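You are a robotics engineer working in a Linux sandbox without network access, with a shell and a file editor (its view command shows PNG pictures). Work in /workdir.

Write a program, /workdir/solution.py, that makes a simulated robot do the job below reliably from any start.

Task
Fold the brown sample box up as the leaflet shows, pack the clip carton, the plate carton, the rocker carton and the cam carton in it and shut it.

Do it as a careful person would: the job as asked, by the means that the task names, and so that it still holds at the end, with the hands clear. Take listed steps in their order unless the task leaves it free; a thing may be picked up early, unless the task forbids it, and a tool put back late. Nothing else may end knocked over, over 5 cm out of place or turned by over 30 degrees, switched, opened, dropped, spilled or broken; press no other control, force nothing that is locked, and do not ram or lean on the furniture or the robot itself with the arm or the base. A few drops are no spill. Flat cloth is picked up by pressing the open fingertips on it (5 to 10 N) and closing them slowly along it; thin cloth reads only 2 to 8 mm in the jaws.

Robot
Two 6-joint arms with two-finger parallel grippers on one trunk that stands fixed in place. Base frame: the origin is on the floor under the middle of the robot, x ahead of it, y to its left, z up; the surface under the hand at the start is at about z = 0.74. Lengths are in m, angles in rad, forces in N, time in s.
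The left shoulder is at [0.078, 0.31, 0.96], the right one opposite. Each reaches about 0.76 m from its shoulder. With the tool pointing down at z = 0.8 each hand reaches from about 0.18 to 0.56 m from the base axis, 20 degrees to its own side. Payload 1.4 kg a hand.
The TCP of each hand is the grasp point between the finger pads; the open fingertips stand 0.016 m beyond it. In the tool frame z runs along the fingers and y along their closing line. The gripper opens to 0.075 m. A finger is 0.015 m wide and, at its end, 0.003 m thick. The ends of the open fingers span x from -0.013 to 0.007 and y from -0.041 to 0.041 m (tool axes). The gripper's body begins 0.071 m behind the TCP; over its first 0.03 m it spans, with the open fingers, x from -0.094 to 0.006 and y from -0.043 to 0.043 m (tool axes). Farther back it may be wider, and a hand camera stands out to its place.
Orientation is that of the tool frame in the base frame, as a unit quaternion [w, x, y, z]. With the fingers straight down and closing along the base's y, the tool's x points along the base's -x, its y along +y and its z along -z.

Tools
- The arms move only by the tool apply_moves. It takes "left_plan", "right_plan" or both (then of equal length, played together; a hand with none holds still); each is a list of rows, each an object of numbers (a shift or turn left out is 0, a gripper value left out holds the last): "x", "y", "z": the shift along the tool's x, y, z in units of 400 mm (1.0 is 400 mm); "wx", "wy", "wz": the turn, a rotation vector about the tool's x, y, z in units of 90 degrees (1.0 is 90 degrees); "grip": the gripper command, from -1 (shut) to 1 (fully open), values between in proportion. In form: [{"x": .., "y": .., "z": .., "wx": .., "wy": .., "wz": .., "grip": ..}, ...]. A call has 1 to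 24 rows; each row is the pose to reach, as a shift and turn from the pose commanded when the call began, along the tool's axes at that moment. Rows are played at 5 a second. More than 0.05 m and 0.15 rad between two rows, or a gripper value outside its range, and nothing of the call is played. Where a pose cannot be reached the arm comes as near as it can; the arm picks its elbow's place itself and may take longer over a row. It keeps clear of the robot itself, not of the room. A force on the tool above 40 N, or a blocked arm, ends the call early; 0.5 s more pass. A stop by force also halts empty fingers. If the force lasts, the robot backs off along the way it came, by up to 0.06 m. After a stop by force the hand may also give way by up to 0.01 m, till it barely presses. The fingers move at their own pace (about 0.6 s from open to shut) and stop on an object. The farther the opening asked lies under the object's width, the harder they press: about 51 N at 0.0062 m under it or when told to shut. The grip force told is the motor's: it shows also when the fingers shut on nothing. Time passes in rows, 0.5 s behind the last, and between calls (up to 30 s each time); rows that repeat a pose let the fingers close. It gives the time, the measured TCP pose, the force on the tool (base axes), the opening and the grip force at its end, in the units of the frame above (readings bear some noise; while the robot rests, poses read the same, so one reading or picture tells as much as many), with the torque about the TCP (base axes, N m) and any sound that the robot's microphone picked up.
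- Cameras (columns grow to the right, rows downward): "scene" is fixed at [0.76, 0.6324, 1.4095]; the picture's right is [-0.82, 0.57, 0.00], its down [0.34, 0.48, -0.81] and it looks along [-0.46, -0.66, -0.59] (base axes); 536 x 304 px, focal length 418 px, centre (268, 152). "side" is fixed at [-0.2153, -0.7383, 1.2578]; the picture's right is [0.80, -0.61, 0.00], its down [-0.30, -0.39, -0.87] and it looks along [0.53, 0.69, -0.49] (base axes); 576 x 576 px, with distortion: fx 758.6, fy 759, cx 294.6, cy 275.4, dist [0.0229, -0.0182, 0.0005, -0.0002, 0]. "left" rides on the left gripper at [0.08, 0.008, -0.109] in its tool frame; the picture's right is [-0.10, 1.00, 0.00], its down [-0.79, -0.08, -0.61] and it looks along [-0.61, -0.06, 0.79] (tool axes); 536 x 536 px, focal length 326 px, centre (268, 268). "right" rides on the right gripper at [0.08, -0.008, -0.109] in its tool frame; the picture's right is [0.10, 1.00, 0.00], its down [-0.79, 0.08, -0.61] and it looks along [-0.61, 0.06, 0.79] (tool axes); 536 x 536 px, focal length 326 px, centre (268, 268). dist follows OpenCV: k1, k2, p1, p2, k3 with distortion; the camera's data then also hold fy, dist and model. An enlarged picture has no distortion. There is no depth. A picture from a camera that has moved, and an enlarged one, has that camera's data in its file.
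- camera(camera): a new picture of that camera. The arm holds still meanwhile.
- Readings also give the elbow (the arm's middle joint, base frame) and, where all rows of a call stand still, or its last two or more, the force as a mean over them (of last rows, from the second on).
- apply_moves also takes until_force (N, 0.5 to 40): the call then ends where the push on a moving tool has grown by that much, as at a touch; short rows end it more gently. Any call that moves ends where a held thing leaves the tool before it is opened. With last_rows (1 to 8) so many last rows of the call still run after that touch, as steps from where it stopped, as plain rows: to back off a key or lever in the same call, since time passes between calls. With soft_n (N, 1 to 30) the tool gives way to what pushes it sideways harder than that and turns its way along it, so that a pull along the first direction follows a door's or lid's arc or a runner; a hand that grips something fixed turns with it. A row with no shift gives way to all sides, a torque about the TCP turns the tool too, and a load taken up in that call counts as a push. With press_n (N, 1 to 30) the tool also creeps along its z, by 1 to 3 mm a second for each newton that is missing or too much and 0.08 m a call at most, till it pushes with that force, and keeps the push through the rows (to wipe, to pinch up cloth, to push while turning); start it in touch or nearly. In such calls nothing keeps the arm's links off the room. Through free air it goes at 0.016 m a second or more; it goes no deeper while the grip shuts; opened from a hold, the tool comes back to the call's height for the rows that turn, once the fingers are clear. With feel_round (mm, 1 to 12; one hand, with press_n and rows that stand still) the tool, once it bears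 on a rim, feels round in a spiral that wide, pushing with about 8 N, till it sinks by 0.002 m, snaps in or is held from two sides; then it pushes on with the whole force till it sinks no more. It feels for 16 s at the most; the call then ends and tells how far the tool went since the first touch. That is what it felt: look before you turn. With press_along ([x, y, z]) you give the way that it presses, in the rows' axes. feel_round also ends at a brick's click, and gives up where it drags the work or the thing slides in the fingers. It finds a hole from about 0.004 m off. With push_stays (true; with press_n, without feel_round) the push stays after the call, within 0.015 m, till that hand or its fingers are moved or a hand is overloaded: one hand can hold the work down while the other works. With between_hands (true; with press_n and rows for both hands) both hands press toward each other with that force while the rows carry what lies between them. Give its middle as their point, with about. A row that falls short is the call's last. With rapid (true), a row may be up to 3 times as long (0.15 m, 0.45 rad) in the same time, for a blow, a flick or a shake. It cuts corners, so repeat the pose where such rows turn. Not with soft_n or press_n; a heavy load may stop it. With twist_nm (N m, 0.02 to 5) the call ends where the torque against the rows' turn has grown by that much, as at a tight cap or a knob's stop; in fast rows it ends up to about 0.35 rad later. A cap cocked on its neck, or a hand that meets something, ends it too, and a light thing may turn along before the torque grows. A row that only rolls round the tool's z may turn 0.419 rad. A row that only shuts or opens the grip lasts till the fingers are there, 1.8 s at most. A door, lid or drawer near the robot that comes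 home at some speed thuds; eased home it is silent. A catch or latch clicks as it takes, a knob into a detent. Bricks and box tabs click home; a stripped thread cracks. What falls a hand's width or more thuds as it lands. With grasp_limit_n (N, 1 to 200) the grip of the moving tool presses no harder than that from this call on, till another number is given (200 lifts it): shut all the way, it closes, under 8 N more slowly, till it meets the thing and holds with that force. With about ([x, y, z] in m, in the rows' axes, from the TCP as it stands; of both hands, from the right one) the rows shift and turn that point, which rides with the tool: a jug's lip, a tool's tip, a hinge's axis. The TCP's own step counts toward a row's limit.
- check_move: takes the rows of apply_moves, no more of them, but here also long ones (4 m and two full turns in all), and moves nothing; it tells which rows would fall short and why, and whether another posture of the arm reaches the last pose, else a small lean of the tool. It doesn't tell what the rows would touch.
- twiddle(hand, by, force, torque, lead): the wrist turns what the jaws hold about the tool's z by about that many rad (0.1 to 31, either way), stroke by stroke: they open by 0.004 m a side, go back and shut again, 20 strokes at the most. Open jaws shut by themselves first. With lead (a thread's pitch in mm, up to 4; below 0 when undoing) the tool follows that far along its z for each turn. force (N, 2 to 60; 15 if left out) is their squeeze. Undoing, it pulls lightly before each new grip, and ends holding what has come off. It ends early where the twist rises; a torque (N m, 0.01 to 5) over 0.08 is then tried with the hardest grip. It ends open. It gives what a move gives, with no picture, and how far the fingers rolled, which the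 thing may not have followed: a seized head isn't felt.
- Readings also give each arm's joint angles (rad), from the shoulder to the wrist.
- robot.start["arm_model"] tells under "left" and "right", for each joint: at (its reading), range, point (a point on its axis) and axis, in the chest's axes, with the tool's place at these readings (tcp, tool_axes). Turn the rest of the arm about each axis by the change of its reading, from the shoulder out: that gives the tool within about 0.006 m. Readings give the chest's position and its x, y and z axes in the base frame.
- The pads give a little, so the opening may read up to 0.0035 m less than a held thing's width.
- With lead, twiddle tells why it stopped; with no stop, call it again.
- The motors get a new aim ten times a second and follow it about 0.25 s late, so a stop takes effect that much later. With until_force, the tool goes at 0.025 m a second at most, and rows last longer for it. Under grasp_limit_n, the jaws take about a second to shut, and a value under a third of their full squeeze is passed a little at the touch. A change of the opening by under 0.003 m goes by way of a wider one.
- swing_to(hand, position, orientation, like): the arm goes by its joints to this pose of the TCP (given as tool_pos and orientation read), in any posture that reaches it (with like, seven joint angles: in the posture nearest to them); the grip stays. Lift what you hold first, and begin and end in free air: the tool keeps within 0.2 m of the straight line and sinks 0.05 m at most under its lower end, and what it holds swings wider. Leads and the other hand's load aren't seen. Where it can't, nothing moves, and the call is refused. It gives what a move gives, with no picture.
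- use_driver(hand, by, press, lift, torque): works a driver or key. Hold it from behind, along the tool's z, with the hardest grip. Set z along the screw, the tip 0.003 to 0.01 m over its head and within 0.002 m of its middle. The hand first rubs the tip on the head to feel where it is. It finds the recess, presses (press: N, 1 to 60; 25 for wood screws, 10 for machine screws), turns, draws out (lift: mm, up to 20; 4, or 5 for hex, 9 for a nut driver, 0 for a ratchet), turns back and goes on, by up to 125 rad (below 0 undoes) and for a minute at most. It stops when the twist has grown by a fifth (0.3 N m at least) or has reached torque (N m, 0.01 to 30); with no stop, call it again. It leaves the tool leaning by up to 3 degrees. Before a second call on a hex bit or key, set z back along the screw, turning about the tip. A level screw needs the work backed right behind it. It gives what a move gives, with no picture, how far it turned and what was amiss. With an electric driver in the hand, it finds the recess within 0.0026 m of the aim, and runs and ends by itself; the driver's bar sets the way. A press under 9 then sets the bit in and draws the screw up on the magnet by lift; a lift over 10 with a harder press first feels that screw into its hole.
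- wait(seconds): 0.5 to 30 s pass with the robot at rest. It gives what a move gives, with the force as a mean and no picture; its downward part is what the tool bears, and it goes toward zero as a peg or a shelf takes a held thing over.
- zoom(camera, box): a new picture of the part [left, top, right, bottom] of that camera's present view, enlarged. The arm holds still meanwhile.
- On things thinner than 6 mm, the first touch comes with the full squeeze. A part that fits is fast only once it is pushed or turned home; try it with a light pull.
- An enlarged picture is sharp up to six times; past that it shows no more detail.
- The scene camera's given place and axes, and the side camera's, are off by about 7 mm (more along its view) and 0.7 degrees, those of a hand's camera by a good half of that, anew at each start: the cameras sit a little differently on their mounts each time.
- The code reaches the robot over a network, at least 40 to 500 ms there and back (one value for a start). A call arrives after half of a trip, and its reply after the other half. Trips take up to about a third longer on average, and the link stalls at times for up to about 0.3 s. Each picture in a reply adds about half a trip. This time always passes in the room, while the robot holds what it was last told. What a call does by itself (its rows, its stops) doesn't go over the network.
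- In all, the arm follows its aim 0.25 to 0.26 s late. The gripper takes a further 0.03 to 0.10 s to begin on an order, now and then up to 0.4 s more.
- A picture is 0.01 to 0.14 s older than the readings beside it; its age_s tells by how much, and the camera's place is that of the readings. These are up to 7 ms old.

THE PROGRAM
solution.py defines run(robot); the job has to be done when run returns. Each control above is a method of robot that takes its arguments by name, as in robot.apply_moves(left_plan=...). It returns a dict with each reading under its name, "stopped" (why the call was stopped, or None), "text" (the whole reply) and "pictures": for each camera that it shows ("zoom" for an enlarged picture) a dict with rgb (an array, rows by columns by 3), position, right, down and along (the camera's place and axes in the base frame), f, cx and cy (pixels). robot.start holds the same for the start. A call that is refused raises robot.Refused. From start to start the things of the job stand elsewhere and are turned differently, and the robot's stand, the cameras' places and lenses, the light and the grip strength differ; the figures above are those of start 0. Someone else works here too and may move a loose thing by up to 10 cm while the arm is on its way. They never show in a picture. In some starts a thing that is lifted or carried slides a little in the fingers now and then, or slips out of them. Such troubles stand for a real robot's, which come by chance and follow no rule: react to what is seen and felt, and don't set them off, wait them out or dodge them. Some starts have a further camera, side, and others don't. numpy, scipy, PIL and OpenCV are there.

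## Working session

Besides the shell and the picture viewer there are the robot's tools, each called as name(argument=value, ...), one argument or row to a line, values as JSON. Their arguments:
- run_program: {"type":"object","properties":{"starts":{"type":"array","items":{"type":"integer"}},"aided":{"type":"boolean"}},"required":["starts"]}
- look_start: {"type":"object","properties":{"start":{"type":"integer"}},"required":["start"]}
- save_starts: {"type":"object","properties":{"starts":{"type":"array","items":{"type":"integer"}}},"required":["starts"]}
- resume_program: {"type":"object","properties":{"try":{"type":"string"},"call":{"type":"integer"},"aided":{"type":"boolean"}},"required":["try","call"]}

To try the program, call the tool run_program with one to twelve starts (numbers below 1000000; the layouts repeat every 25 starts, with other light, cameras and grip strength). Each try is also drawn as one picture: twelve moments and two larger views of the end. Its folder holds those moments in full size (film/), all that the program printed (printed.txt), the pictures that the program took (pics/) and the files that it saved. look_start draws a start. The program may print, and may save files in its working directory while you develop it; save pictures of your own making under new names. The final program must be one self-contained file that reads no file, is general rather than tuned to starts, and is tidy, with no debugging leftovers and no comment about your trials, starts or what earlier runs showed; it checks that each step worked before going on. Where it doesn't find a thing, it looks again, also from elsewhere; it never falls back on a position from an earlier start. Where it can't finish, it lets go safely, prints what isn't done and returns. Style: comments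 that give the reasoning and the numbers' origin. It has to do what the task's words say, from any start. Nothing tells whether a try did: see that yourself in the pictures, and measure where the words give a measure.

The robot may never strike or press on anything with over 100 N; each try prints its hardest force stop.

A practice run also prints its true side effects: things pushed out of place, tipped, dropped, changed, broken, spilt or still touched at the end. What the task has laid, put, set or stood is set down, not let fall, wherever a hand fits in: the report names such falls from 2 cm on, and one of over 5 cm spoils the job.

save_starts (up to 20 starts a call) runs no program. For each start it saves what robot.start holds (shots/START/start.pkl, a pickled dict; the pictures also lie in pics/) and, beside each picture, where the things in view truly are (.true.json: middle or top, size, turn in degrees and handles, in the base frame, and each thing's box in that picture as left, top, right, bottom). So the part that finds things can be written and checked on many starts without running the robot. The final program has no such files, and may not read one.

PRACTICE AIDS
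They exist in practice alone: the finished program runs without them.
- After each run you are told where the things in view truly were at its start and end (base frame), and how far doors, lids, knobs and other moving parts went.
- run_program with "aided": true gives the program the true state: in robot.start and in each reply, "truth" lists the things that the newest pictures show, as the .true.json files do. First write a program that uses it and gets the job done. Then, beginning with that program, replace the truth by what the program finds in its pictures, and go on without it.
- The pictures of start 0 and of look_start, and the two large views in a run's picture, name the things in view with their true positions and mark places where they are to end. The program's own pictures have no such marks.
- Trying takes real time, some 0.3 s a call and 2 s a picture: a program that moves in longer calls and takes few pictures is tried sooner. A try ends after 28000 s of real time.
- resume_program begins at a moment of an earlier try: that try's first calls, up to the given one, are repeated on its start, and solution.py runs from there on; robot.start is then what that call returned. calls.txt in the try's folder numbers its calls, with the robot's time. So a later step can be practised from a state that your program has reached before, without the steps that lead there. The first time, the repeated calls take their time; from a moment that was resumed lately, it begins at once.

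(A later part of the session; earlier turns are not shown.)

run_program(
  starts=[100,101,102,103,107,108,110,113],
  aided=true,
)

```text
start 100: the program ran to its end; ended at 773 s after 449 calls; force stops 1, the hardest at 40 N; side effects: none; picture: runs/059_start100/film.png
truly, at the start (base frame, m): brown sample box middle [0.317, -0.194, 0.741], turned 133.0 degrees; clip carton middle [0.49, -0.001, 0.75], turned 163.0 degrees; brown sample box inside top [0.315, -0.195, 0.743], turned 133.0 degrees; plate carton middle [0.35, 0.058, 0.75], turned -57.0 degrees; rocker carton middle [0.539, 0.073, 0.75], turned -168.0 degrees; cam carton middle [0.445, 0.105, 0.75], turned 134.0 degrees; brown sample box left side middle [0.384, -0.267, 0.741], turned to 0.0 degrees (shut 90.0, open 0.0); brown sample box right front ear middle [0.325, -0.052, 0.741], turned to -0.0 degrees (shut 90.0, open 0.0); leaflet middle [0.532, -0.296, 0.873], turned -138.0 degrees; brown sample box back wall middle [0.244, -0.261, 0.741], turned to -0.0 degrees (shut 90.0, open 0.0); brown sample box front wall middle [0.39, -0.127, 0.741], turned to -0.0 degrees (shut 90.0, open 0.0); brown sample box left back ear middle [0.311, -0.333, 0.741], turned to 0.0 degrees (shut 90.0, open 0.0); brown sample box right side middle [0.25, -0.121, 0.741], turned to 0.0 degrees (shut 90.0, open 0.0); brown sample box left front ear middle [0.459, -0.198, 0.741], turned to -0.0 degrees (shut 90.0, open 0.0); brown sample box wall top middle [0.409, -0.109, 0.741], turned to -0.0 degrees (shut 90.0, open 0.0); brown sample box right back ear middle [0.177, -0.188, 0.741], turned to 0.0 degrees (shut 90.0, open 0.0)
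truly, at the end (base frame, m): brown sample box middle [0.411, 0.058, 0.741], turned 152.0 degrees; clip carton middle [0.284, -0.502, 0.75], turned -180.0 degrees; brown sample box inside top [0.411, 0.056, 0.743], turned 152.0 degrees; plate carton middle [0.55, 0.313, 0.75], turned 0.0 degrees; rocker carton middle [0.305, -0.308, 0.75], turned -180.0 degrees; cam carton middle [0.596, 0.117, 0.75], turned 178.0 degrees; leaflet middle [0.532, -0.296, 0.873], turned -138.0 degrees; brown sample box right front ear middle [0.386, 0.186, 0.763], turned to 0.2 degrees (shut 90.0, open 0.0); brown sample box lid flap middle [0.281, -0.193, 0.741], turned to 0.0 degrees (shut 90.0, open 0.0); brown sample box left lid wing middle [0.4, -0.157, 0.742], turned to 0.0 degrees (shut 90.0, open 0.0); brown sample box inner wall middle [0.481, 0.191, 0.742], turned to -0.0 degrees (shut 90.0, open 0.0); brown sample box wall top middle [0.469, 0.169, 0.742], turned to 0.0 degrees (shut 90.0, open 0.0); brown sample box lid middle [0.322, -0.114, 0.742], turned to -0.0 degrees (shut 90.0, open 0.0); brown sample box right side middle [0.339, 0.095, 0.764], turned to 77.3 degrees (shut 90.0, open 0.0); brown sample box front wall middle [0.457, 0.146, 0.742], turned to 0.2 degrees (shut 90.0, open 0.0); cap nut middle [0.612, 0.308, 0.748], turned -135.0 degrees
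truly, parts that move: brown sample box left side turns from 90 (shut) to 0 (open) degrees: 0 at the start, 0 to 129.8 on the way, 76.7 at the end; brown sample box right front ear turns from 90 (shut) to 0 (open) degrees: -0 at the start, -0 to 0.3 on the way, 0.2 at the end; brown sample box back wall turns from 90 (shut) to 0 (open) degrees: -0 at the start, -0 to 0.2 on the way, 0 at the end; brown sample box front wall turns from 90 (shut) to 0 (open) degrees: -0 at the start, -0 to 0.7 on the way, 0.2 at the end; brown sample box left back ear turns from 90 (shut) to 0 (open) degrees: 0 at the start, -0.4 to 0.7 on the way, -0.3 at the end; brown sample box right side turns from 90 (shut) to 0 (open) degrees: 0 at the start, 0 to 130.3 on the way, 77.3 at the end; brown sample box left front ear turns from 90 (shut) to 0 (open) degrees: -0 at the start, -0.4 to 0.7 on the way, -0.3 at the end; brown sample box wall top turns from 90 (shut) to 0 (open) degrees: -0 at the start, -0 to 0.1 on the way, 0 at the end
Not done: the clip carton is not packed; the plate carton is not packed; the rocker carton is not packed; the cam carton is not packed; the left back ear is not folded home; the right back ear is not folded home; the left front ear is not folded home; the right front ear is not folded home; the inner wall is not folded home; the front wall is not folded home; the right lid wing is not folded home; the left lid wing is not folded home; the lid flap is not folded home; the back wall is not folded home; the lid is not folded home

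start 101: the program ran to its end; ended at 630 s after 386 calls; force stops 0; side effects: none; picture: runs/059_start101/film.png
truly, at the start (base frame, m): brown sample box middle [0.363, -0.128, 0.741], turned 132.0 degrees; clip carton middle [0.607, 0.066, 0.75], turned 123.0 degrees; brown sample box inside top [0.362, -0.129, 0.743], turned 132.0 degrees; plate carton middle [0.458, 0.108, 0.75], turned -107.0 degrees; rocker carton middle [0.611, -0.043, 0.75], turned 123.0 degrees; cam carton middle [0.587, 0.16, 0.75], turned -11.0 degrees; brown sample box back wall middle [0.289, -0.194, 0.741], turned to -0.0 degrees (shut 90.0, open 0.0); brown sample box right front ear middle [0.373, 0.013, 0.741], turned to -0.0 degrees (shut 90.0, open 0.0); brown sample box right back ear middle [0.224, -0.12, 0.741], turned to 0.0 degrees (shut 90.0, open 0.0); brown sample box right side middle [0.297, -0.054, 0.741], turned to 0.0 degrees (shut 90.0, open 0.0); brown sample box left back ear middle [0.356, -0.268, 0.741], turned to 0.0 degrees (shut 90.0, open 0.0); brown sample box lid middle [0.219, -0.257, 0.741], turned to 0.0 degrees (shut 90.0, open 0.0); brown sample box left side middle [0.429, -0.202, 0.741], turned to 0.0 degrees (shut 90.0, open 0.0); brown sample box right lid wing middle [0.158, -0.193, 0.741], turned to 0.0 degrees (shut 90.0, open 0.0); brown sample box front wall middle [0.437, -0.062, 0.741], turned to -0.0 degrees (shut 90.0, open 0.0); brown sample box left lid wing middle [0.277, -0.326, 0.741], turned to 0.0 degrees (shut 90.0, open 0.0)
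truly, at the end (base frame, m): brown sample box middle [0.378, -0.03, 0.741], turned 149.0 degrees; clip carton middle [0.607, 0.066, 0.75], turned 123.0 degrees; brown sample box inside top [0.377, -0.032, 0.743], turned 149.0 degrees; plate carton middle [0.373, -0.469, 0.75], turned 180.0 degrees; rocker carton middle [0.611, -0.043, 0.75], turned 123.0 degrees; cam carton middle [0.587, 0.16, 0.75], turned -11.0 degrees; brown sample box left lid wing middle [0.355, -0.245, 0.742], turned to 0.1 degrees (shut 90.0, open 0.0); brown sample box lid flap middle [0.234, -0.274, 0.741], turned to 0.0 degrees (shut 90.0, open 0.0); brown sample box lid middle [0.279, -0.197, 0.741], turned to -0.0 degrees (shut 90.0, open 0.0); brown sample box left back ear middle [0.398, -0.157, 0.763], turned to 0.5 degrees (shut 90.0, open 0.0); brown sample box right lid wing middle [0.201, -0.154, 0.742], turned to 0.2 degrees (shut 90.0, open 0.0); brown sample box back wall middle [0.327, -0.116, 0.741], turned to 0.0 degrees (shut 90.0, open 0.0); leaflet middle [0.617, -0.286, 0.873], turned -134.0 degrees; brown sample box right front ear middle [0.36, 0.098, 0.764], turned to -0.3 degrees (shut 90.0, open 0.0); brown sample box right back ear middle [0.258, -0.074, 0.763], turned to -0.3 degrees (shut 90.0, open 0.0); brown sample box inner wall middle [0.454, 0.099, 0.742], turned to -0.0 degrees (shut 90.0, open 0.0)
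truly, parts that move: brown sample box back wall turns from 90 (shut) to 0 (open) degrees: -0 at the start, -0 to 0.2 on the way, 0 at the end; brown sample box right front ear turns from 90 (shut) to 0 (open) degrees: -0 at the start, -0.4 to 0.3 on the way, -0.3 at the end; brown sample box right back ear turns from 90 (shut) to 0 (open) degrees: 0 at the start, -0.4 to 0.4 on the way, -0.3 at the end; brown sample box right side turns from 90 (shut) to 0 (open) degrees: 0 at the start, 0 to 130.1 on the way, 78.9 at the end; brown sample box left back ear turns from 90 (shut) to 0 (open) degrees: 0 at the start, 0 to 0.6 on the way, 0.5 at the end; brown sample box lid turns from 90 (shut) to 0 (open) degrees: 0 at the start, -0.1 to 0 on the way, -0 at the end; brown sample box left side turns from 90 (shut) to 0 (open) degrees: 0 at the start, 0 to 119.8 on the way, 74.9 at the end; brown sample box right lid wing turns from 90 (shut) to 0 (open) degrees: 0 at the start, 0 to 0.2 on the way, 0.2 at the end
Not done: the clip carton is not packed; the plate carton is not packed; the rocker carton is not packed; the cam carton is not packed; the left back ear is not folded home; the right back ear is not folded home; the left front ear is not folded home; the right front ear is not folded home; the inner wall is not folded home; the front wall is not folded home; the right lid wing is not folded home; the left lid wing is not folded home; the lid flap is not folded home; the back wall is not folded home; the lid is not folded home

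start 102: the program ran to its end; ended at 1004 s after 499 calls; force stops 0; side effects: none; picture: runs/059_start102/film.png
truly, at the start (base frame, m): brown sample box middle [0.364, -0.184, 0.741], turned 180.0 degrees; clip carton middle [0.63, 0.226, 0.75], turned 122.0 degrees; brown sample box inside top [0.364, -0.186, 0.743], turned 180.0 degrees; plate carton middle [0.537, 0.124, 0.75], turned -75.0 degrees; rocker carton middle [0.395, 0.051, 0.75], turned -22.0 degrees; cam carton middle [0.465, 0.154, 0.75], turned -69.0 degrees; module grid middle [0.37, 0.58, 0.744], turned -89.0 degrees; cap nut middle [0.365, 0.41, 0.748], turned -90.0 degrees; lamp lens middle [0.43, 0.41, 0.746], turned -90.0 degrees; brown sample box right front ear middle [0.266, -0.082, 0.741], turned to -0.0 degrees (shut 90.0, open 0.0); back box middle [0.485, 0.58, 0.774], turned -90.0 degrees; brown sample box right side middle [0.265, -0.183, 0.741], turned to -0.0 degrees (shut 90.0, open 0.0); brown sample box front wall middle [0.365, -0.085, 0.741], turned to -0.0 degrees (shut 90.0, open 0.0); brown sample box wall top middle [0.365, -0.059, 0.741], turned to -0.0 degrees (shut 90.0, open 0.0); cap nut middle [0.365, 0.35, 0.748], turned -90.0 degrees; brown sample box inner wall middle [0.365, -0.033, 0.741], turned to 0.0 degrees (shut 90.0, open 0.0)
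truly, at the end (base frame, m): brown sample box middle [0.424, -0.127, 0.741], turned 179.0 degrees; clip carton middle [0.63, 0.226, 0.75], turned 122.0 degrees; brown sample box inside top [0.424, -0.128, 0.743], turned 179.0 degrees; plate carton middle [0.537, 0.124, 0.75], turned -75.0 degrees; rocker carton middle [0.373, 0.22, 0.75], turned 0.0 degrees; cam carton middle [0.465, 0.154, 0.75], turned -69.0 degrees; brown sample box right lid wing middle [0.331, -0.321, 0.742], turned to 0.1 degrees (shut 90.0, open 0.0); lamp lens middle [0.43, 0.41, 0.746], turned -90.0 degrees; brown sample box lid flap middle [0.419, -0.409, 0.742], turned to 0.0 degrees (shut 90.0, open 0.0); brown sample box lid middle [0.42, -0.32, 0.742], turned to -0.0 degrees (shut 90.0, open 0.0); brown sample box right back ear middle [0.368, -0.198, 0.768], turned to 92.3 degrees (shut 90.0, open 0.0); brown sample box back wall middle [0.422, -0.226, 0.742], turned to 0.0 degrees (shut 90.0, open 0.0); brown sample box left lid wing middle [0.51, -0.324, 0.742], turned to 0.1 degrees (shut 90.0, open 0.0); brown sample box left back ear middle [0.48, -0.2, 0.769], turned to 91.6 degrees (shut 90.0, open 0.0); module grid middle [0.37, 0.58, 0.744], turned -89.0 degrees; brown sample box right side middle [0.344, -0.125, 0.764], turned to 80.8 degrees (shut 90.0, open 0.0)
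truly, parts that move: brown sample box right front ear turns from 90 (shut) to 0 (open) degrees: -0 at the start, -2.3 to 172 on the way, 88.6 at the end; brown sample box right side turns from 90 (shut) to 0 (open) degrees: -0 at the start, -0 to 131.4 on the way, 80.8 at the end; brown sample box front wall turns from 90 (shut) to 0 (open) degrees: -0 at the start, -0.2 to 92.6 on the way, 46.8 at the end; brown sample box wall top turns from 90 (shut) to 0 (open) degrees: -0 at the start, -0 to 20 on the way, 7.9 at the end; brown sample box inner wall turns from 90 (shut) to 0 (open) degrees: 0 at the start, 0 to 130.3 on the way, 77.8 at the end; brown sample box lid flap turns from 90 (shut) to 0 (open) degrees: 0 at the start, 0 to 0 on the way, 0 at the end; brown sample box right lid wing turns from 90 (shut) to 0 (open) degrees: 0 at the start, 0 to 0.1 on the way, 0.1 at the end; brown sample box left front ear turns from 90 (shut) to 0 (open) degrees: -0 at the start, -0 to 169 on the way, 88.2 at the end
Setback at the left side: the box has been moved
Setback at the left side: the box has been moved
Setback at the left side: the box has been moved
Setback at the left back ear: the box has been moved
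Setback at the front wall: the fingers did not get over
Setback at the front wall: the fingers did not get over
Not done: the clip carton is not packed; the plate carton is not packed; the rocker carton is not packed; the cam carton is not packed; the front wall is not folded home; the right lid wing is not folded home; the left lid wing is not folded home; the lid flap is not folded home; the back wall is not folded home; the lid is not folded home

start 103: the program ran to its end; ended at 601 s after 343 calls; force stops 0; side effects: none; picture: runs/059_start103/film.png
truly, at the start (base frame, m): brown sample box middle [0.295, -0.117, 0.741], turned 119.0 degrees; clip carton middle [0.612, -0.006, 0.75], turned 136.0 degrees; brown sample box inside top [0.294, -0.118, 0.743], turned 119.0 degrees; plate carton middle [0.389, 0.11, 0.75], turned -55.0 degrees; rocker carton middle [0.489, 0.144, 0.75], turned 148.0 degrees; cam carton middle [0.522, 0.076, 0.75], turned 50.0 degrees; brown sample box left side middle [0.343, -0.204, 0.741], turned to 0.0 degrees (shut 90.0, open 0.0); brown sample box front wall middle [0.382, -0.069, 0.741], turned to -0.0 degrees (shut 90.0, open 0.0); brown sample box back wall middle [0.208, -0.164, 0.741], turned to -0.0 degrees (shut 90.0, open 0.0); brown sample box right front ear middle [0.337, 0.019, 0.741], turned to -0.0 degrees (shut 90.0, open 0.0); brown sample box right side middle [0.247, -0.03, 0.741], turned to 0.0 degrees (shut 90.0, open 0.0); brown sample box left back ear middle [0.256, -0.251, 0.741], turned to 0.0 degrees (shut 90.0, open 0.0); brown sample box left front ear middle [0.432, -0.155, 0.741], turned to -0.0 degrees (shut 90.0, open 0.0); brown sample box wall top middle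 [0.405, -0.057, 0.741], turned to -0.0 degrees (shut 90.0, open 0.0); brown sample box inner wall middle [0.427, -0.044, 0.741], turned to 0.0 degrees (shut 90.0, open 0.0); brown sample box right back ear middle [0.161, -0.077, 0.741], turned to 0.0 degrees (shut 90.0, open 0.0)
truly, at the end (base frame, m): brown sample box middle [0.423, 0.058, 0.741], turned 155.0 degrees; clip carton middle [0.612, -0.006, 0.75], turned 136.0 degrees; brown sample box inside top [0.422, 0.057, 0.743], turned 155.0 degrees; plate carton middle [0.54, 0.296, 0.75], turned 0.0 degrees; rocker carton middle [0.287, -0.347, 0.75], turned -1.0 degrees; cam carton middle [0.613, -0.153, 0.75], turned -44.0 degrees; leaflet middle [0.447, -0.387, 0.873], turned -137.0 degrees; brown sample box right front ear middle [0.393, 0.185, 0.764], turned to 0.9 degrees (shut 90.0, open 0.0); brown sample box lid flap middle [0.304, -0.198, 0.742], turned to 0.0 degrees (shut 90.0, open 0.0); brown sample box left lid wing middle [0.422, -0.157, 0.742], turned to 0.0 degrees (shut 90.0, open 0.0); brown sample box inner wall middle [0.487, 0.195, 0.742], turned to 0.1 degrees (shut 90.0, open 0.0); brown sample box wall top middle [0.476, 0.172, 0.742], turned to -0.1 degrees (shut 90.0, open 0.0); brown sample box lid middle [0.342, -0.117, 0.742], turned to -0.1 degrees (shut 90.0, open 0.0); brown sample box right side middle [0.349, 0.093, 0.764], turned to 77.5 degrees (shut 90.0, open 0.0); brown sample box front wall middle [0.465, 0.148, 0.742], turned to 0.2 degrees (shut 90.0, open 0.0); cap nut middle [0.612, 0.308, 0.748], turned -135.0 degrees
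truly, parts that move: brown sample box left side turns from 90 (shut) to 0 (open) degrees: 0 at the start, 0 to 0.2 on the way, 0.1 at the end; brown sample box front wall turns from 90 (shut) to 0 (open) degrees: -0 at the start, -0 to 0.8 on the way, 0.2 at the end; brown sample box back wall turns from 90 (shut) to 0 (open) degrees: -0 at the start, -0 to 0.1 on the way, 0 at the end; brown sample box right front ear turns from 90 (shut) to 0 (open) degrees: -0 at the start, -0.1 to 1 on the way, 0.9 at the end; brown sample box right side turns from 90 (shut) to 0 (open) degrees: 0 at the start, 0 to 127.9 on the way, 77.5 at the end; brown sample box left back ear turns from 90 (shut) to 0 (open) degrees: 0 at the start, 0 to 0.2 on the way, 0.2 at the end; brown sample box left front ear turns from 90 (shut) to 0 (open) degrees: -0 at the start, -0 to 0.5 on the way, 0.4 at the end; brown sample box wall top turns from 90 (shut) to 0 (open) degrees: -0 at the start, -0.3 to -0 on the way, -0.1 at the end
Setback at the box: the box has been moved
Not done: the clip carton is not packed; the plate carton is not packed; the rocker carton is not packed; the cam carton is not packed; the left side is not folded home; the left back ear is not folded home; the right back ear is not folded home; the left front ear is not folded home; the right front ear is not folded home; the inner wall is not folded home; the front wall is not folded home; the right lid wing is not folded home; the left lid wing is not folded home; the lid flap is not folded home; the back wall is not folded home; the lid is not folded home

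start 107: the program ran to its end; ended at 1633 s after 923 calls; force stops 0; side effects: none; picture: runs/059_start107/film.png
truly, at the start (base frame, m): brown sample box middle [0.391, -0.185, 0.741], turned 169.0 degrees; clip carton middle [0.47, 0.06, 0.75], turned 67.0 degrees; brown sample box inside top [0.39, -0.187, 0.743], turned 169.0 degrees; plate carton middle [0.387, 0.057, 0.75], turned 42.0 degrees; rocker carton middle [0.602, 0.137, 0.75], turned -176.0 degrees; cam carton middle [0.457, 0.147, 0.75], turned -68.0 degrees; brown sample box right side middle [0.294, -0.166, 0.741], turned to -0.0 degrees (shut 90.0, open 0.0); brown sample box right front ear middle [0.314, -0.066, 0.741], turned to -0.0 degrees (shut 90.0, open 0.0); module grid middle [0.37, 0.58, 0.744], turned -89.0 degrees; cap nut middle [0.365, 0.41, 0.748], turned -90.0 degrees; brown sample box front wall middle [0.41, -0.088, 0.741], turned to -0.0 degrees (shut 90.0, open 0.0); brown sample box wall top middle [0.415, -0.063, 0.741], turned to 0.0 degrees (shut 90.0, open 0.0); lamp lens middle [0.43, 0.41, 0.746], turned -90.0 degrees; brown sample box inner wall middle [0.42, -0.038, 0.741], turned to 0.0 degrees (shut 90.0, open 0.0); back box middle [0.485, 0.58, 0.774], turned -90.0 degrees; brown sample box right back ear middle [0.274, -0.263, 0.741], turned to 0.0 degrees (shut 90.0, open 0.0)
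truly, at the end (base frame, m): brown sample box middle [0.418, -0.023, 0.741], turned -173.0 degrees; clip carton middle [0.379, -0.001, 0.753], turned -172.0 degrees; brown sample box inside top [0.418, -0.024, 0.743], turned -173.0 degrees; plate carton middle [0.443, 0.002, 0.753], turned 6.0 degrees; rocker carton middle [0.451, -0.052, 0.753], turned -174.0 degrees; cam carton middle [0.387, -0.058, 0.753], turned 7.0 degrees; dimmer knob middle [0.43, 0.35, 0.747], turned -90.0 degrees; brown sample box lid flap middle [0.433, -0.145, 0.925], turned to 63.2 degrees (shut 90.0, open 0.0); brown sample box right lid wing middle [0.36, -0.137, 0.851], turned to 90.0 degrees (shut 90.0, open 0.0); brown sample box lid middle [0.433, -0.144, 0.844], turned to 31.4 degrees (shut 90.0, open 0.0); rocker middle [0.505, 0.359, 0.747], turned -94.0 degrees; rocker middle [0.505, 0.415, 0.747], turned -87.0 degrees; rocker middle [0.505, 0.303, 0.747], turned -84.0 degrees; module grid middle [0.37, 0.58, 0.744], turned -89.0 degrees; brown sample box left lid wing middle [0.502, -0.119, 0.851], turned to 90.2 degrees (shut 90.0, open 0.0); back box middle [0.485, 0.58, 0.774], turned -90.0 degrees
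truly, parts that move: brown sample box right side turns from 90 (shut) to 0 (open) degrees: -0 at the start, -0 to 124.7 on the way, 88.6 at the end; brown sample box right front ear turns from 90 (shut) to 0 (open) degrees: -0 at the start, -0.7 to 164.1 on the way, 89.6 at the end; brown sample box front wall turns from 90 (shut) to 0 (open) degrees: -0 at the start, -0.1 to 91.9 on the way, 89.5 at the end; brown sample box wall top turns from 90 (shut) to 0 (open) degrees: 0 at the start, 0 to 80.2 on the way, 77.7 at the end; brown sample box inner wall turns from 90 (shut) to 0 (open) degrees: 0 at the start, 0 to 124.3 on the way, 101.2 at the end; brown sample box right back ear turns from 90 (shut) to 0 (open) degrees: 0 at the start, -0.7 to 172 on the way, 91.3 at the end; brown sample box back wall turns from 90 (shut) to 0 (open) degrees: -0 at the start, -0.3 to 90.6 on the way, 46.7 at the end; brown sample box right lid wing turns from 90 (shut) to 0 (open) degrees: 0 at the start, 0 to 121.4 on the way, 90 at the end
Setback at the left lid wing: stopped in row 6 (right hand): the arm was blocked (hand on something outside); the commanded pose is now the measured one
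Setback at the rocker carton: the box has been moved
Setback at the lid: stopped in row 9 (right hand): the held thing left the tool; the commanded pose is now the measured one
Setback: the box doesn't look as it should
Setback: the box doesn't look as it should
Setback: the box doesn't look as it should
Setback: the box doesn't look as it should
Setback: the box doesn't look as it should
Setback at the lid: a hand fell short
Not done: the lid is not folded home

start 108: the program ran to its end; ended at 1236 s after 661 calls; force stops 3, the hardest at 40 N; side effects: none; picture: runs/059_start108/film.png
truly, at the start (base frame, m): brown sample box middle [0.444, -0.187, 0.741], turned 164.0 degrees; clip carton middle [0.335, 0.229, 0.75], turned -10.0 degrees; brown sample box inside top [0.444, -0.188, 0.743], turned 164.0 degrees; plate carton middle [0.541, 0.131, 0.75], turned 107.0 degrees; rocker carton middle [0.372, 0.136, 0.75], turned 18.0 degrees; cam carton middle [0.5, 0.032, 0.75], turned -20.0 degrees; brown sample box right side middle [0.349, -0.16, 0.741], turned to 0.0 degrees (shut 90.0, open 0.0); brown sample box right front ear middle [0.376, -0.062, 0.741], turned to -0.0 degrees (shut 90.0, open 0.0); cap nut middle [0.365, 0.35, 0.748], turned -90.0 degrees; brown sample box right back ear middle [0.322, -0.255, 0.741], turned to 0.0 degrees (shut 90.0, open 0.0); brown sample box front wall middle [0.471, -0.091, 0.741], turned to -0.0 degrees (shut 90.0, open 0.0); brown sample box wall top middle [0.478, -0.066, 0.741], turned to -0.0 degrees (shut 90.0, open 0.0); dimmer knob middle [0.43, 0.35, 0.747], turned -90.0 degrees; brown sample box inner wall middle [0.485, -0.042, 0.741], turned to 0.0 degrees (shut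 90.0, open 0.0); rocker middle [0.505, 0.303, 0.747], turned -84.0 degrees; brown sample box back wall middle [0.418, -0.282, 0.741], turned to -0.0 degrees (shut 90.0, open 0.0)
truly, at the end (base frame, m): brown sample box middle [0.403, -0.057, 0.741], turned 173.0 degrees; clip carton middle [0.335, 0.229, 0.75], turned -10.0 degrees; brown sample box inside top [0.403, -0.059, 0.743], turned 173.0 degrees; plate carton middle [0.541, 0.131, 0.75], turned 107.0 degrees; rocker carton middle [0.372, 0.136, 0.75], turned 18.0 degrees; cam carton middle [0.444, 0.219, 0.75], turned 0.0 degrees; brown sample box lid flap middle [0.368, -0.327, 0.758], turned to 63.9 degrees (shut 90.0, open 0.0); cap nut middle [0.365, 0.35, 0.748], turned -90.0 degrees; cap nut middle [0.365, 0.41, 0.748], turned -90.0 degrees; dimmer knob middle [0.43, 0.35, 0.747], turned -90.0 degrees; brown sample box right lid wing middle [0.307, -0.242, 0.759], turned to 91.6 degrees (shut 90.0, open 0.0); lamp lens middle [0.43, 0.41, 0.746], turned -90.0 degrees; brown sample box lid middle [0.378, -0.249, 0.742], turned to -0.0 degrees (shut 90.0, open 0.0); brown sample box left lid wing middle [0.448, -0.261, 0.759], turned to 92.5 degrees (shut 90.0, open 0.0); rocker middle [0.505, 0.359, 0.747], turned -94.0 degrees; rocker middle [0.505, 0.303, 0.747], turned -84.0 degrees
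truly, parts that move: brown sample box right side turns from 90 (shut) to 0 (open) degrees: 0 at the start, 0 to 130.4 on the way, 88.6 at the end; brown sample box right front ear turns from 90 (shut) to 0 (open) degrees: -0 at the start, -0 to 164.3 on the way, 89.6 at the end; brown sample box right back ear turns from 90 (shut) to 0 (open) degrees: 0 at the start, 0 to 172 on the way, 92.4 at the end; brown sample box front wall turns from 90 (shut) to 0 (open) degrees: -0 at the start, -0.1 to 92.2 on the way, 89.5 at the end; brown sample box wall top turns from 90 (shut) to 0 (open) degrees: -0 at the start, -0.1 to 95.9 on the way, 78.7 at the end; brown sample box inner wall turns from 90 (shut) to 0 (open) degrees: 0 at the start, -0.1 to 111.9 on the way, 100.2 at the end; brown sample box back wall turns from 90 (shut) to 0 (open) degrees: -0 at the start, -0.3 to 0.4 on the way, 0 at the end; brown sample box right lid wing turns from 90 (shut) to 0 (open) degrees: 0 at the start, 0 to 127.3 on the way, 91.6 at the end
Setback at the right side: stopped in row 6 (right hand): the force on the tool passed its limit at 40 N (the readings are from after the stop); the commanded pose is now the measured one
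Setback at the left side: stopped in row 3 (right hand): the force on the tool passed its limit at 40 N (the readings are from after the stop); the commanded pose is now the measured one
Setback at the left lid wing: stopped in row 3 (right hand): the force on the tool passed its limit at 40 N (the readings are from after the stop); the commanded pose is now the measured one
Setback at the left lid wing: stopped in row 6 (right hand): the arm was blocked (hand on something outside); the commanded pose is now the measured one
Setback at the back wall: stopped in row 24 (left hand): the arm was blocked (hand on something outside); the commanded pose is now the measured one
Setback at the back wall: stopped in row 8 (left hand): the arm was blocked (hand on something outside); the commanded pose is now the measured one
Setback at the back wall: stopped in row 24 (left hand): the arm was blocked (hand on something outside); the commanded pose is now the measured one
Setback at the back wall: stopped in row 24 (left hand): the arm was blocked (hand on something outside); the commanded pose is now the measured one
Not done: the clip carton is not packed; the plate carton is not packed; the rocker carton is not packed; the cam carton is not packed; the back wall is not folded home; the lid is not folded home

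start 110: the program ran to its end; ended at 816 s after 487 calls; force stops 1, the hardest at 40 N; side effects: none; picture: runs/059_start110/film.png
truly, at the start (base frame, m): brown sample box middle [0.292, -0.084, 0.741], turned 133.0 degrees; clip carton middle [0.547, 0.169, 0.75], turned -62.0 degrees; brown sample box inside top [0.291, -0.086, 0.743], turned 133.0 degrees; plate carton middle [0.689, 0.069, 0.75], turned -47.0 degrees; rocker carton middle [0.417, 0.129, 0.75], turned -44.0 degrees; cam carton middle [0.523, -0.07, 0.75], turned -24.0 degrees; brown sample box right front ear middle [0.3, 0.057, 0.741], turned to -0.0 degrees (shut 90.0, open 0.0); brown sample box inner wall middle [0.403, 0.018, 0.741], turned to 0.0 degrees (shut 90.0, open 0.0); brown sample box back wall middle [0.219, -0.152, 0.741], turned to -0.0 degrees (shut 90.0, open 0.0); brown sample box right side middle [0.225, -0.012, 0.741], turned to 0.0 degrees (shut 90.0, open 0.0); brown sample box wall top middle [0.384, 0.001, 0.741], turned to -0.0 degrees (shut 90.0, open 0.0); brown sample box right back ear middle [0.153, -0.079, 0.741], turned to 0.0 degrees (shut 90.0, open 0.0); brown sample box front wall middle [0.365, -0.017, 0.741], turned to -0.0 degrees (shut 90.0, open 0.0); brown sample box left side middle [0.36, -0.157, 0.741], turned to 0.0 degrees (shut 90.0, open 0.0); brown sample box left back ear middle [0.287, -0.224, 0.741], turned to 0.0 degrees (shut 90.0, open 0.0); brown sample box lid middle [0.151, -0.216, 0.741], turned to 0.0 degrees (shut 90.0, open 0.0)
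truly, at the end (base frame, m): brown sample box middle [0.338, -0.062, 0.741], turned 139.0 degrees; clip carton middle [0.547, 0.169, 0.75], turned -62.0 degrees; brown sample box inside top [0.337, -0.064, 0.743], turned 139.0 degrees; plate carton middle [0.689, 0.069, 0.75], turned -47.0 degrees; rocker carton middle [0.463, 0.22, 0.75], turned 0.0 degrees; cam carton middle [0.518, 0.278, 0.75], turned 0.0 degrees; leaflet middle [0.471, -0.34, 0.873], turned -134.0 degrees; brown sample box left lid wing middle [0.278, -0.269, 0.742], turned to 0.0 degrees (shut 90.0, open 0.0); brown sample box left back ear middle [0.335, -0.19, 0.764], turned to 0.5 degrees (shut 90.0, open 0.0); brown sample box lid flap middle [0.154, -0.277, 0.741], turned to 0.0 degrees (shut 90.0, open 0.0); brown sample box lid middle [0.212, -0.209, 0.742], turned to -0.0 degrees (shut 90.0, open 0.0); brown sample box back wall middle [0.274, -0.138, 0.742], turned to 0.0 degrees (shut 90.0, open 0.0); brown sample box left side middle [0.4, -0.115, 0.764], turned to 78.5 degrees (shut 90.0, open 0.0); brown sample box right lid wing middle [0.143, -0.153, 0.742], turned to 0.1 degrees (shut 90.0, open 0.0); brown sample box right front ear middle [0.343, 0.068, 0.763], turned to 0.5 degrees (shut 90.0, open 0.0); brown sample box right back ear middle [0.212, -0.084, 0.763], turned to 0.5 degrees (shut 90.0, open 0.0)
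truly, parts that move: brown sample box right front ear turns from 90 (shut) to 0 (open) degrees: -0 at the start, -0 to 0.7 on the way, 0.5 at the end; brown sample box inner wall turns from 90 (shut) to 0 (open) degrees: 0 at the start, -0.1 to 0 on the way, -0.1 at the end; brown sample box back wall turns from 90 (shut) to 0 (open) degrees: -0 at the start, -0 to 0.2 on the way, 0 at the end; brown sample box right side turns from 90 (shut) to 0 (open) degrees: 0 at the start, 0 to 125.4 on the way, 76.7 at the end; brown sample box wall top turns from 90 (shut) to 0 (open) degrees: -0 at the start, -0.1 to -0 on the way, -0.1 at the end; brown sample box right back ear turns from 90 (shut) to 0 (open) degrees: 0 at the start, 0 to 0.6 on the way, 0.5 at the end; brown sample box front wall turns from 90 (shut) to 0 (open) degrees: -0 at the start, -0 to 0.8 on the way, 0.1 at the end; brown sample box left side turns from 90 (shut) to 0 (open) degrees: 0 at the start, 0 to 133.8 on the way, 78.5 at the end
Setback at the right side: stopped in row 3 (right hand): the force on the tool passed its limit at 40 N (the readings are from after the stop); the commanded pose is now the measured one
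Not done: the clip carton is not packed; the plate carton is not packed; the rocker carton is not packed; the cam carton is not packed; the left back ear is not folded home; the right back ear is not folded home; the left front ear is not folded home; the right front ear is not folded home; the inner wall is not folded home; the front wall is not folded home; the right lid wing is not folded home; the left lid wing is not folded home; the lid flap is not folded home; the back wall is not folded home; the lid is not folded home

start 113: the program ran to its end; ended at 1772 s after 830 calls; force stops 0; side effects: none; picture: runs/059_start113/film.png
truly, at the start (base frame, m): brown sample box middle [0.391, -0.2, 0.741], turned -177.0 degrees; clip carton middle [0.417, 0.218, 0.75], turned -76.0 degrees; brown sample box inside top [0.391, -0.201, 0.743], turned -177.0 degrees; plate carton middle [0.458, 0.067, 0.75], turned 16.0 degrees; rocker carton middle [0.572, 0.124, 0.75], turned -51.0 degrees; cam carton middle [0.33, 0.174, 0.75], turned -157.0 degrees; brown sample box right front ear middle [0.286, -0.104, 0.741], turned to -0.0 degrees (shut 90.0, open 0.0); brown sample box front wall middle [0.385, -0.101, 0.741], turned to -0.0 degrees (shut 90.0, open 0.0); brown sample box wall top middle [0.384, -0.075, 0.741], turned to 0.0 degrees (shut 90.0, open 0.0); brown sample box right side middle [0.292, -0.205, 0.741], turned to 0.0 degrees (shut 90.0, open 0.0); brown sample box inner wall middle [0.382, -0.049, 0.741], turned to 0.0 degrees (shut 90.0, open 0.0); brown sample box left front ear middle [0.484, -0.092, 0.741], turned to -0.0 degrees (shut 90.0, open 0.0); brown sample box right back ear middle [0.298, -0.304, 0.741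], turned to 0.0 degrees (shut 90.0, open 0.0); brown sample box left side middle [0.49, -0.194, 0.741], turned to 0.0 degrees (shut 90.0, open 0.0); brown sample box back wall middle [0.397, -0.299, 0.741], turned to -0.0 degrees (shut 90.0, open 0.0); cap nut middle [0.365, 0.35, 0.748], turned -90.0 degrees
truly, at the end (base frame, m): brown sample box middle [0.412, -0.067, 0.741], turned 172.0 degrees; clip carton middle [0.439, -0.05, 0.753], turned -7.0 degrees; brown sample box inside top [0.412, -0.069, 0.743], turned 172.0 degrees; plate carton middle [0.374, -0.097, 0.753], turned -8.0 degrees; rocker carton middle [0.432, -0.098, 0.753], turned 172.0 degrees; cam carton middle [0.384, -0.043, 0.753], turned 172.0 degrees; brown sample box lid flap middle [0.383, -0.286, 0.878], turned to 53.9 degrees (shut 90.0, open 0.0); brown sample box right lid wing middle [0.32, -0.215, 0.829], turned to 91.7 degrees (shut 90.0, open 0.0); brown sample box lid middle [0.39, -0.233, 0.814], turned to 4.5 degrees (shut 90.0, open 0.0); cap nut middle [0.365, 0.35, 0.748], turned -90.0 degrees; cap nut middle [0.365, 0.41, 0.748], turned -90.0 degrees; brown sample box left lid wing middle [0.463, -0.234, 0.829], turned to 89.1 degrees (shut 90.0, open 0.0); dimmer knob middle [0.43, 0.35, 0.747], turned -90.0 degrees; lamp lens middle [0.43, 0.41, 0.746], turned -90.0 degrees; rocker middle [0.505, 0.359, 0.747], turned -94.0 degrees; rocker middle [0.505, 0.415, 0.747], turned -87.0 degrees
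truly, parts that move: brown sample box right front ear turns from 90 (shut) to 0 (open) degrees: -0 at the start, -0.4 to 159.7 on the way, 89.9 at the end; brown sample box front wall turns from 90 (shut) to 0 (open) degrees: -0 at the start, -0.1 to 92.4 on the way, 89.5 at the end; brown sample box wall top turns from 90 (shut) to 0 (open) degrees: 0 at the start, -0.1 to 79.6 on the way, 77.5 at the end; brown sample box right side turns from 90 (shut) to 0 (open) degrees: 0 at the start, 0 to 132.6 on the way, 88.5 at the end; brown sample box inner wall turns from 90 (shut) to 0 (open) degrees: 0 at the start, -0.1 to 121.1 on the way, 101.4 at the end; brown sample box left front ear turns from 90 (shut) to 0 (open) degrees: -0 at the start, -0 to 171.6 on the way, 89.8 at the end; brown sample box right back ear turns from 90 (shut) to 0 (open) degrees: 0 at the start, 0 to 172 on the way, 90.9 at the end; brown sample box left side turns from 90 (shut) to 0 (open) degrees: 0 at the start, 0 to 121 on the way, 88.5 at the end
Setback at the rocker carton: the rocker carton is not in the jaws
Setback at the clip carton: the box has been moved
Setback at the plate carton: the box has been moved
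Setback at the lid: a hand fell short
Setback: the box doesn't look as it should
Setback at the lid: the box has been moved
Not done: the lid is not folded home
```

```bash
cd /workdir && ls runs | tail -12 && wc -l src/*.py && cat lg.py | head -40 && cat exp/aid.py exp/x.py
```

```text
058_start22
058_start5
058_start6
058_start9
059_start100
059_start101
059_start102
059_start103
059_start107
059_start108
059_start110
059_start113
   110 src/00_head.py
   112 src/10_kin.py
   111 src/20_box.py
   187 src/30_rig.py
   180 src/40_plan.py
   494 src/50_steps.py
   333 src/60_sight.py
   138 src/62_track.py
   212 src/65_scene.py
   412 src/70_job.py
  2289 total
"""lg.py run [pattern]: one line a step; phases for steps that match the pattern"""
import sys,glob,re
for d in sorted(glob.glob(f'runs/{sys.argv[1]}')):
    print('=====',d); pat=sys.argv[2] if len(sys.argv)>2 else None
    for b in re.split(r'\n(?=#|GAVE|end|DONE|Trace|WORK)',open(d+'/log.txt').read()):
        L=b.strip().split('\n')
        if pat:
            if re.search(pat,L[0]): print('\n'.join(l for l in L if len(sys.argv)<4 or not l.startswith('    ') or re.search(sys.argv[3],l)))
        elif L[0].startswith('Trace'): print(b[-700:])
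        elif L[0].startswith('box'): print(L[0][:20])
        else: print(re.sub(r' cam .*?(?= to |$)','',L[0]),*[l.strip()[:70 if 'SETB' in l else 200] for l in L[1:] if not l.startswith('    ') and 'NOTE stopped' not in l])
COUNT={}; T0=time.time(); BUDGET=[3300]
_attempt2=Job.attempt
def attempt2(self,step,plan):
    k=(type(step).__name__,step.name); COUNT[k]=COUNT.get(k,0)+1
    if COUNT[k]>{'Pinch':10,'Slide':10,'Shift':8,'Carry':8,'Drag':6,'Shut':2,'Roll':3}.get(k[0],4) or time.time()-T0>BUDGET[0]: raise Enough(f'too many {k}')
    _attempt2(self,step,plan)
Job.attempt=attempt2
for p in 'Roll.raise Roll.over Roll.tuck Roll.shut LiftLid.lift Shut.raise Shut.over Shut.wings Shut.flap Shut.home Shut.leave'.split(): FILM[p]=('scene',(0,0,40),0.3)
```

```bash
cd /workdir && cat exp/dev.py
```

```text
import pickle,time,traceback
TXT=open('texts.txt','w'); LOG=open('log.txt','w'); PK=open('shots.pkl','wb')
np.set_printoptions(precision=3,suppress=True,linewidth=200)
def log(*a):
    print(' '.join(map(str,a)).replace("'",'').replace('right ','R').replace('left ','L').replace('np.float64','').replace(' carton','').replace('. ',' ').replace('.]',']'),file=LOG); LOG.flush()
TRUTH={}; NOW=[0]; CALLS=[0]; TAG=['']; JOB=[]
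_call=Rig.call
def take(r):
    NOW[0]=r.get('time',NOW[0])
    for t in r.get('truth',[]): TRUTH[t['name'].replace('brown sample box','').strip()]=dict(t,t=NOW[0])
def dump(**d): pickle.dump(d,PK); PK.flush()
def state(): s=JOB[0].scene; return dict(box=s.box,folds=dict(s.folds),cartons=dict(s.cartons))
def call(self,name,**a):
    try: r=_call(self,name,**a)
    except Setback as e: log('  REFUSED',e,a.get('hand'),*[x.q.round(2) for x in self.arms.values()],np.round(a.get('like',0),2)); raise
    CALLS[0]+=1; take(r)
    print(CALLS[0],name,r['text'],file=TXT,flush=True)
    for l in r['text'].split('\n'):
        if not l.startswith(('left_','right_','time','chest','taken','left joints','right joints','stops so')) and 'times; it has' not in l: log('  NOTE',l[:160])
    if r.get('pictures') and a['camera'] in SIDES:
        dump(kind='shot',cam=a['camera'],pic=r['pictures'][a['camera']],read={h:(x.q,x.gap) for h,x in self.arms.items()},truth=dict(TRUTH),t=NOW[0],tag=TAG[0],call=CALLS[0],**state())
    return r
Rig.call=call
def angles(age=0): return {k:v['now'] for k,v in TRUTH.items() if 'now' in v and v['t']>=NOW[0]-age}
def true_box():
    b=TRUTH['']; return on_table(*b['centre'][:2],b['yaw']-180)
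SEEN={}
def changes(A,SEEN=SEEN,tol=2.5):
    d={k:round(v) for k,v in A.items() if abs(v-SEEN.get(k,0))>tol}; SEEN.update(d); return d
FIXED={}
def zoom(job,cam,at=(0,0,30),size=0.35):
    rig=job.mover.rig
    if cam not in FIXED: FIXED[cam]=rig.call('camera',camera=cam)['pictures'][cam]
    c=FIXED[cam]; p=apply(job.scene.box,np.array(at)*MM)
    d=np.array([c['right'],c['down'],c['along']])@(p-c['position']); u,v=c['cx']+c['f']*d[0]/d[2],c['cy']+c['f']*d[1]/d[2]
    H,W=c['rgb'].shape[:2]; b=min(H/2,c['f']*size/2/d[2]); a=b*W/H
    u=np.clip(u,a,W-a); v=np.clip(v,b,H-b)
    rig.call('zoom',camera=cam,box=[int(u-a),int(v-b),int(u+a),int(v+b)])
FILM={}; PHASE=['']
def ints(v): return ','.join(str(int(round(x))) for x in v)
def state_of(h,side,k):
    arm=h.rig.arms[side]; Bi=inv(h.frame)
    return f'err {ints((apply(Bi@arm.pose,k.at)-apply(k.T,k.at))/MM)} gap {arm.gap:.0f}/{k.gap:.0f} sq {arm.squeeze:.0f} F {ints(Bi[:3,:3]@arm.force)}'
_go=Hands.go
def go(self,phase,*a,**k):
    PHASE[0]=phase; _go(self,phase,*a,**k); more=''
    f=FILM.get(type(self.step).__name__+'.'+phase)
    if f: zoom(JOB[0],*f); more=changes(angles(),PHASE_SEEN)
    log(f'    {phase}:',state_of(self,self.side,self.plan.way.phases[phase][-1]),more)
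Hands.go=go; PHASE_SEEN={}
def describe(w):
    R=list(w.phases.values())[1][0].T; return f'cam {bearing(R[:,0]):.0f} lean {math.acos(-R[2,2]*.99999)/DEG:.0f}>{bearing(-R[:,2]):.0f} x{R[0,3]/MM:.0f}'
def pl(T): return ints(place_of(T)*(1000,1000,1))
_attempt=Job.attempt; _perform=Hands.perform
def perform(self):
    PHASE[0]='approach'
    try: r=_perform(self)
    except Setback as e: log('  SETBACK',PHASE[0],str(e)[:90]); raise
    if not r: log('  REPLAN')
    return r
Hands.perform=perform
def attempt(self,step,plan):
    to=self.scene.box@step.moves[-1] if step.name=='box' else self.scene.box@step.target if hasattr(step,'target') else None
    log(f'#{CALLS[0]} {type(step).__name__} {step.name} {plan.side[0]}{plan.room/MM:.0f}',describe(plan.way),'|',*map(describe,plan.helps),'' if to is None else 'to '+pl(to))
    dump(kind='step',type=type(step).__name__,name=step.name,result=step.result,call=CALLS[0],**state()); TAG[0]=step.name
    _attempt(self,step,plan); s=self.scene
    log('  =>',pl(s.cartons[step.name]) if step.name in s.cartons else pl(s.box),changes(s.folds),extra(self))
def extra(job):
    if '' not in TRUTH: return ''
    s=job.scene; d=(place_of(s.box)-place_of(GAUGE[0]@true_box()))*(1e3,1e3,1); d[2]=wrap(d[2]); A=angles(12)
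    bad={k:round(v) for k,v in A.items() if abs(v-s.folds[k])>4.5 and k not in hidden(s.folds)}
    return (f'OFF {ints(d)} ' if TRUTH['']['t']>NOW[0]-12 and (np.hypot(*d[:2])>5.5 or abs(d[2])>1.5) else '')+(f'TRUE {bad}' if bad else '')
Job.attempt=attempt
_bearings=Eyes.get_bearings
def bearings(self):
    _bearings(self); dump(kind='cal',errors={h:a.errors for h,a in self.arms.items()},ground=vars(self.scene.ground),**state()); log('box',pl(self.scene.box),{n:pl(c) for n,c in self.scene.cartons.items()})
    if '' in TRUTH: GAUGE[0]=pose(p=self.scene.box[:3,3]-true_box()[:3,3])
Eyes.get_bearings=bearings; GAUGE=[np.eye(4)]
_run=run; _init=Job.__init__; _print=print; _work=Job.work; _fit=fit_shape
def init(self,robot): _init(self,robot); JOB.append(self)
Job.__init__=init
def work(self):
    try: _work(self)
    except Setback as e: log('WORK',e); raise
Job.work=work
def fit_shape(views,guesses,unsure):
    n,left=_fit(views,guesses,unsure); log(f'    look {len(views)}:',[round(Shape(n).doubt(v),2) for v in views],(left[:3]*(1e3,1e3,1)).round(1),[(round(n[3+i]),round(left[3+i],1)) for i in map(list(PANELS).index,unsure[:3])]); return n,left
class Enough(Exception): pass
def run(robot):
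    if not all(h in robot.start.get('pictures',{}) for h in SIDES):
        pics={}
        for h in SIDES: r=robot.camera(camera=h); pics[h]=r['pictures'][h]
        robot.start.update(robot.wait(seconds=0.5)); robot.start['pictures']=pics
    take(robot.start); dump(kind='start',start=robot.start); t=time.time()
    try: _run(robot)
    except Enough as e: log('GAVE UP',e)
    except Exception: log(traceback.format_exc())
    log(f'end {NOW[0]:.0f}s real {time.time()-t:.0f}s calls {CALLS[0]}')
```

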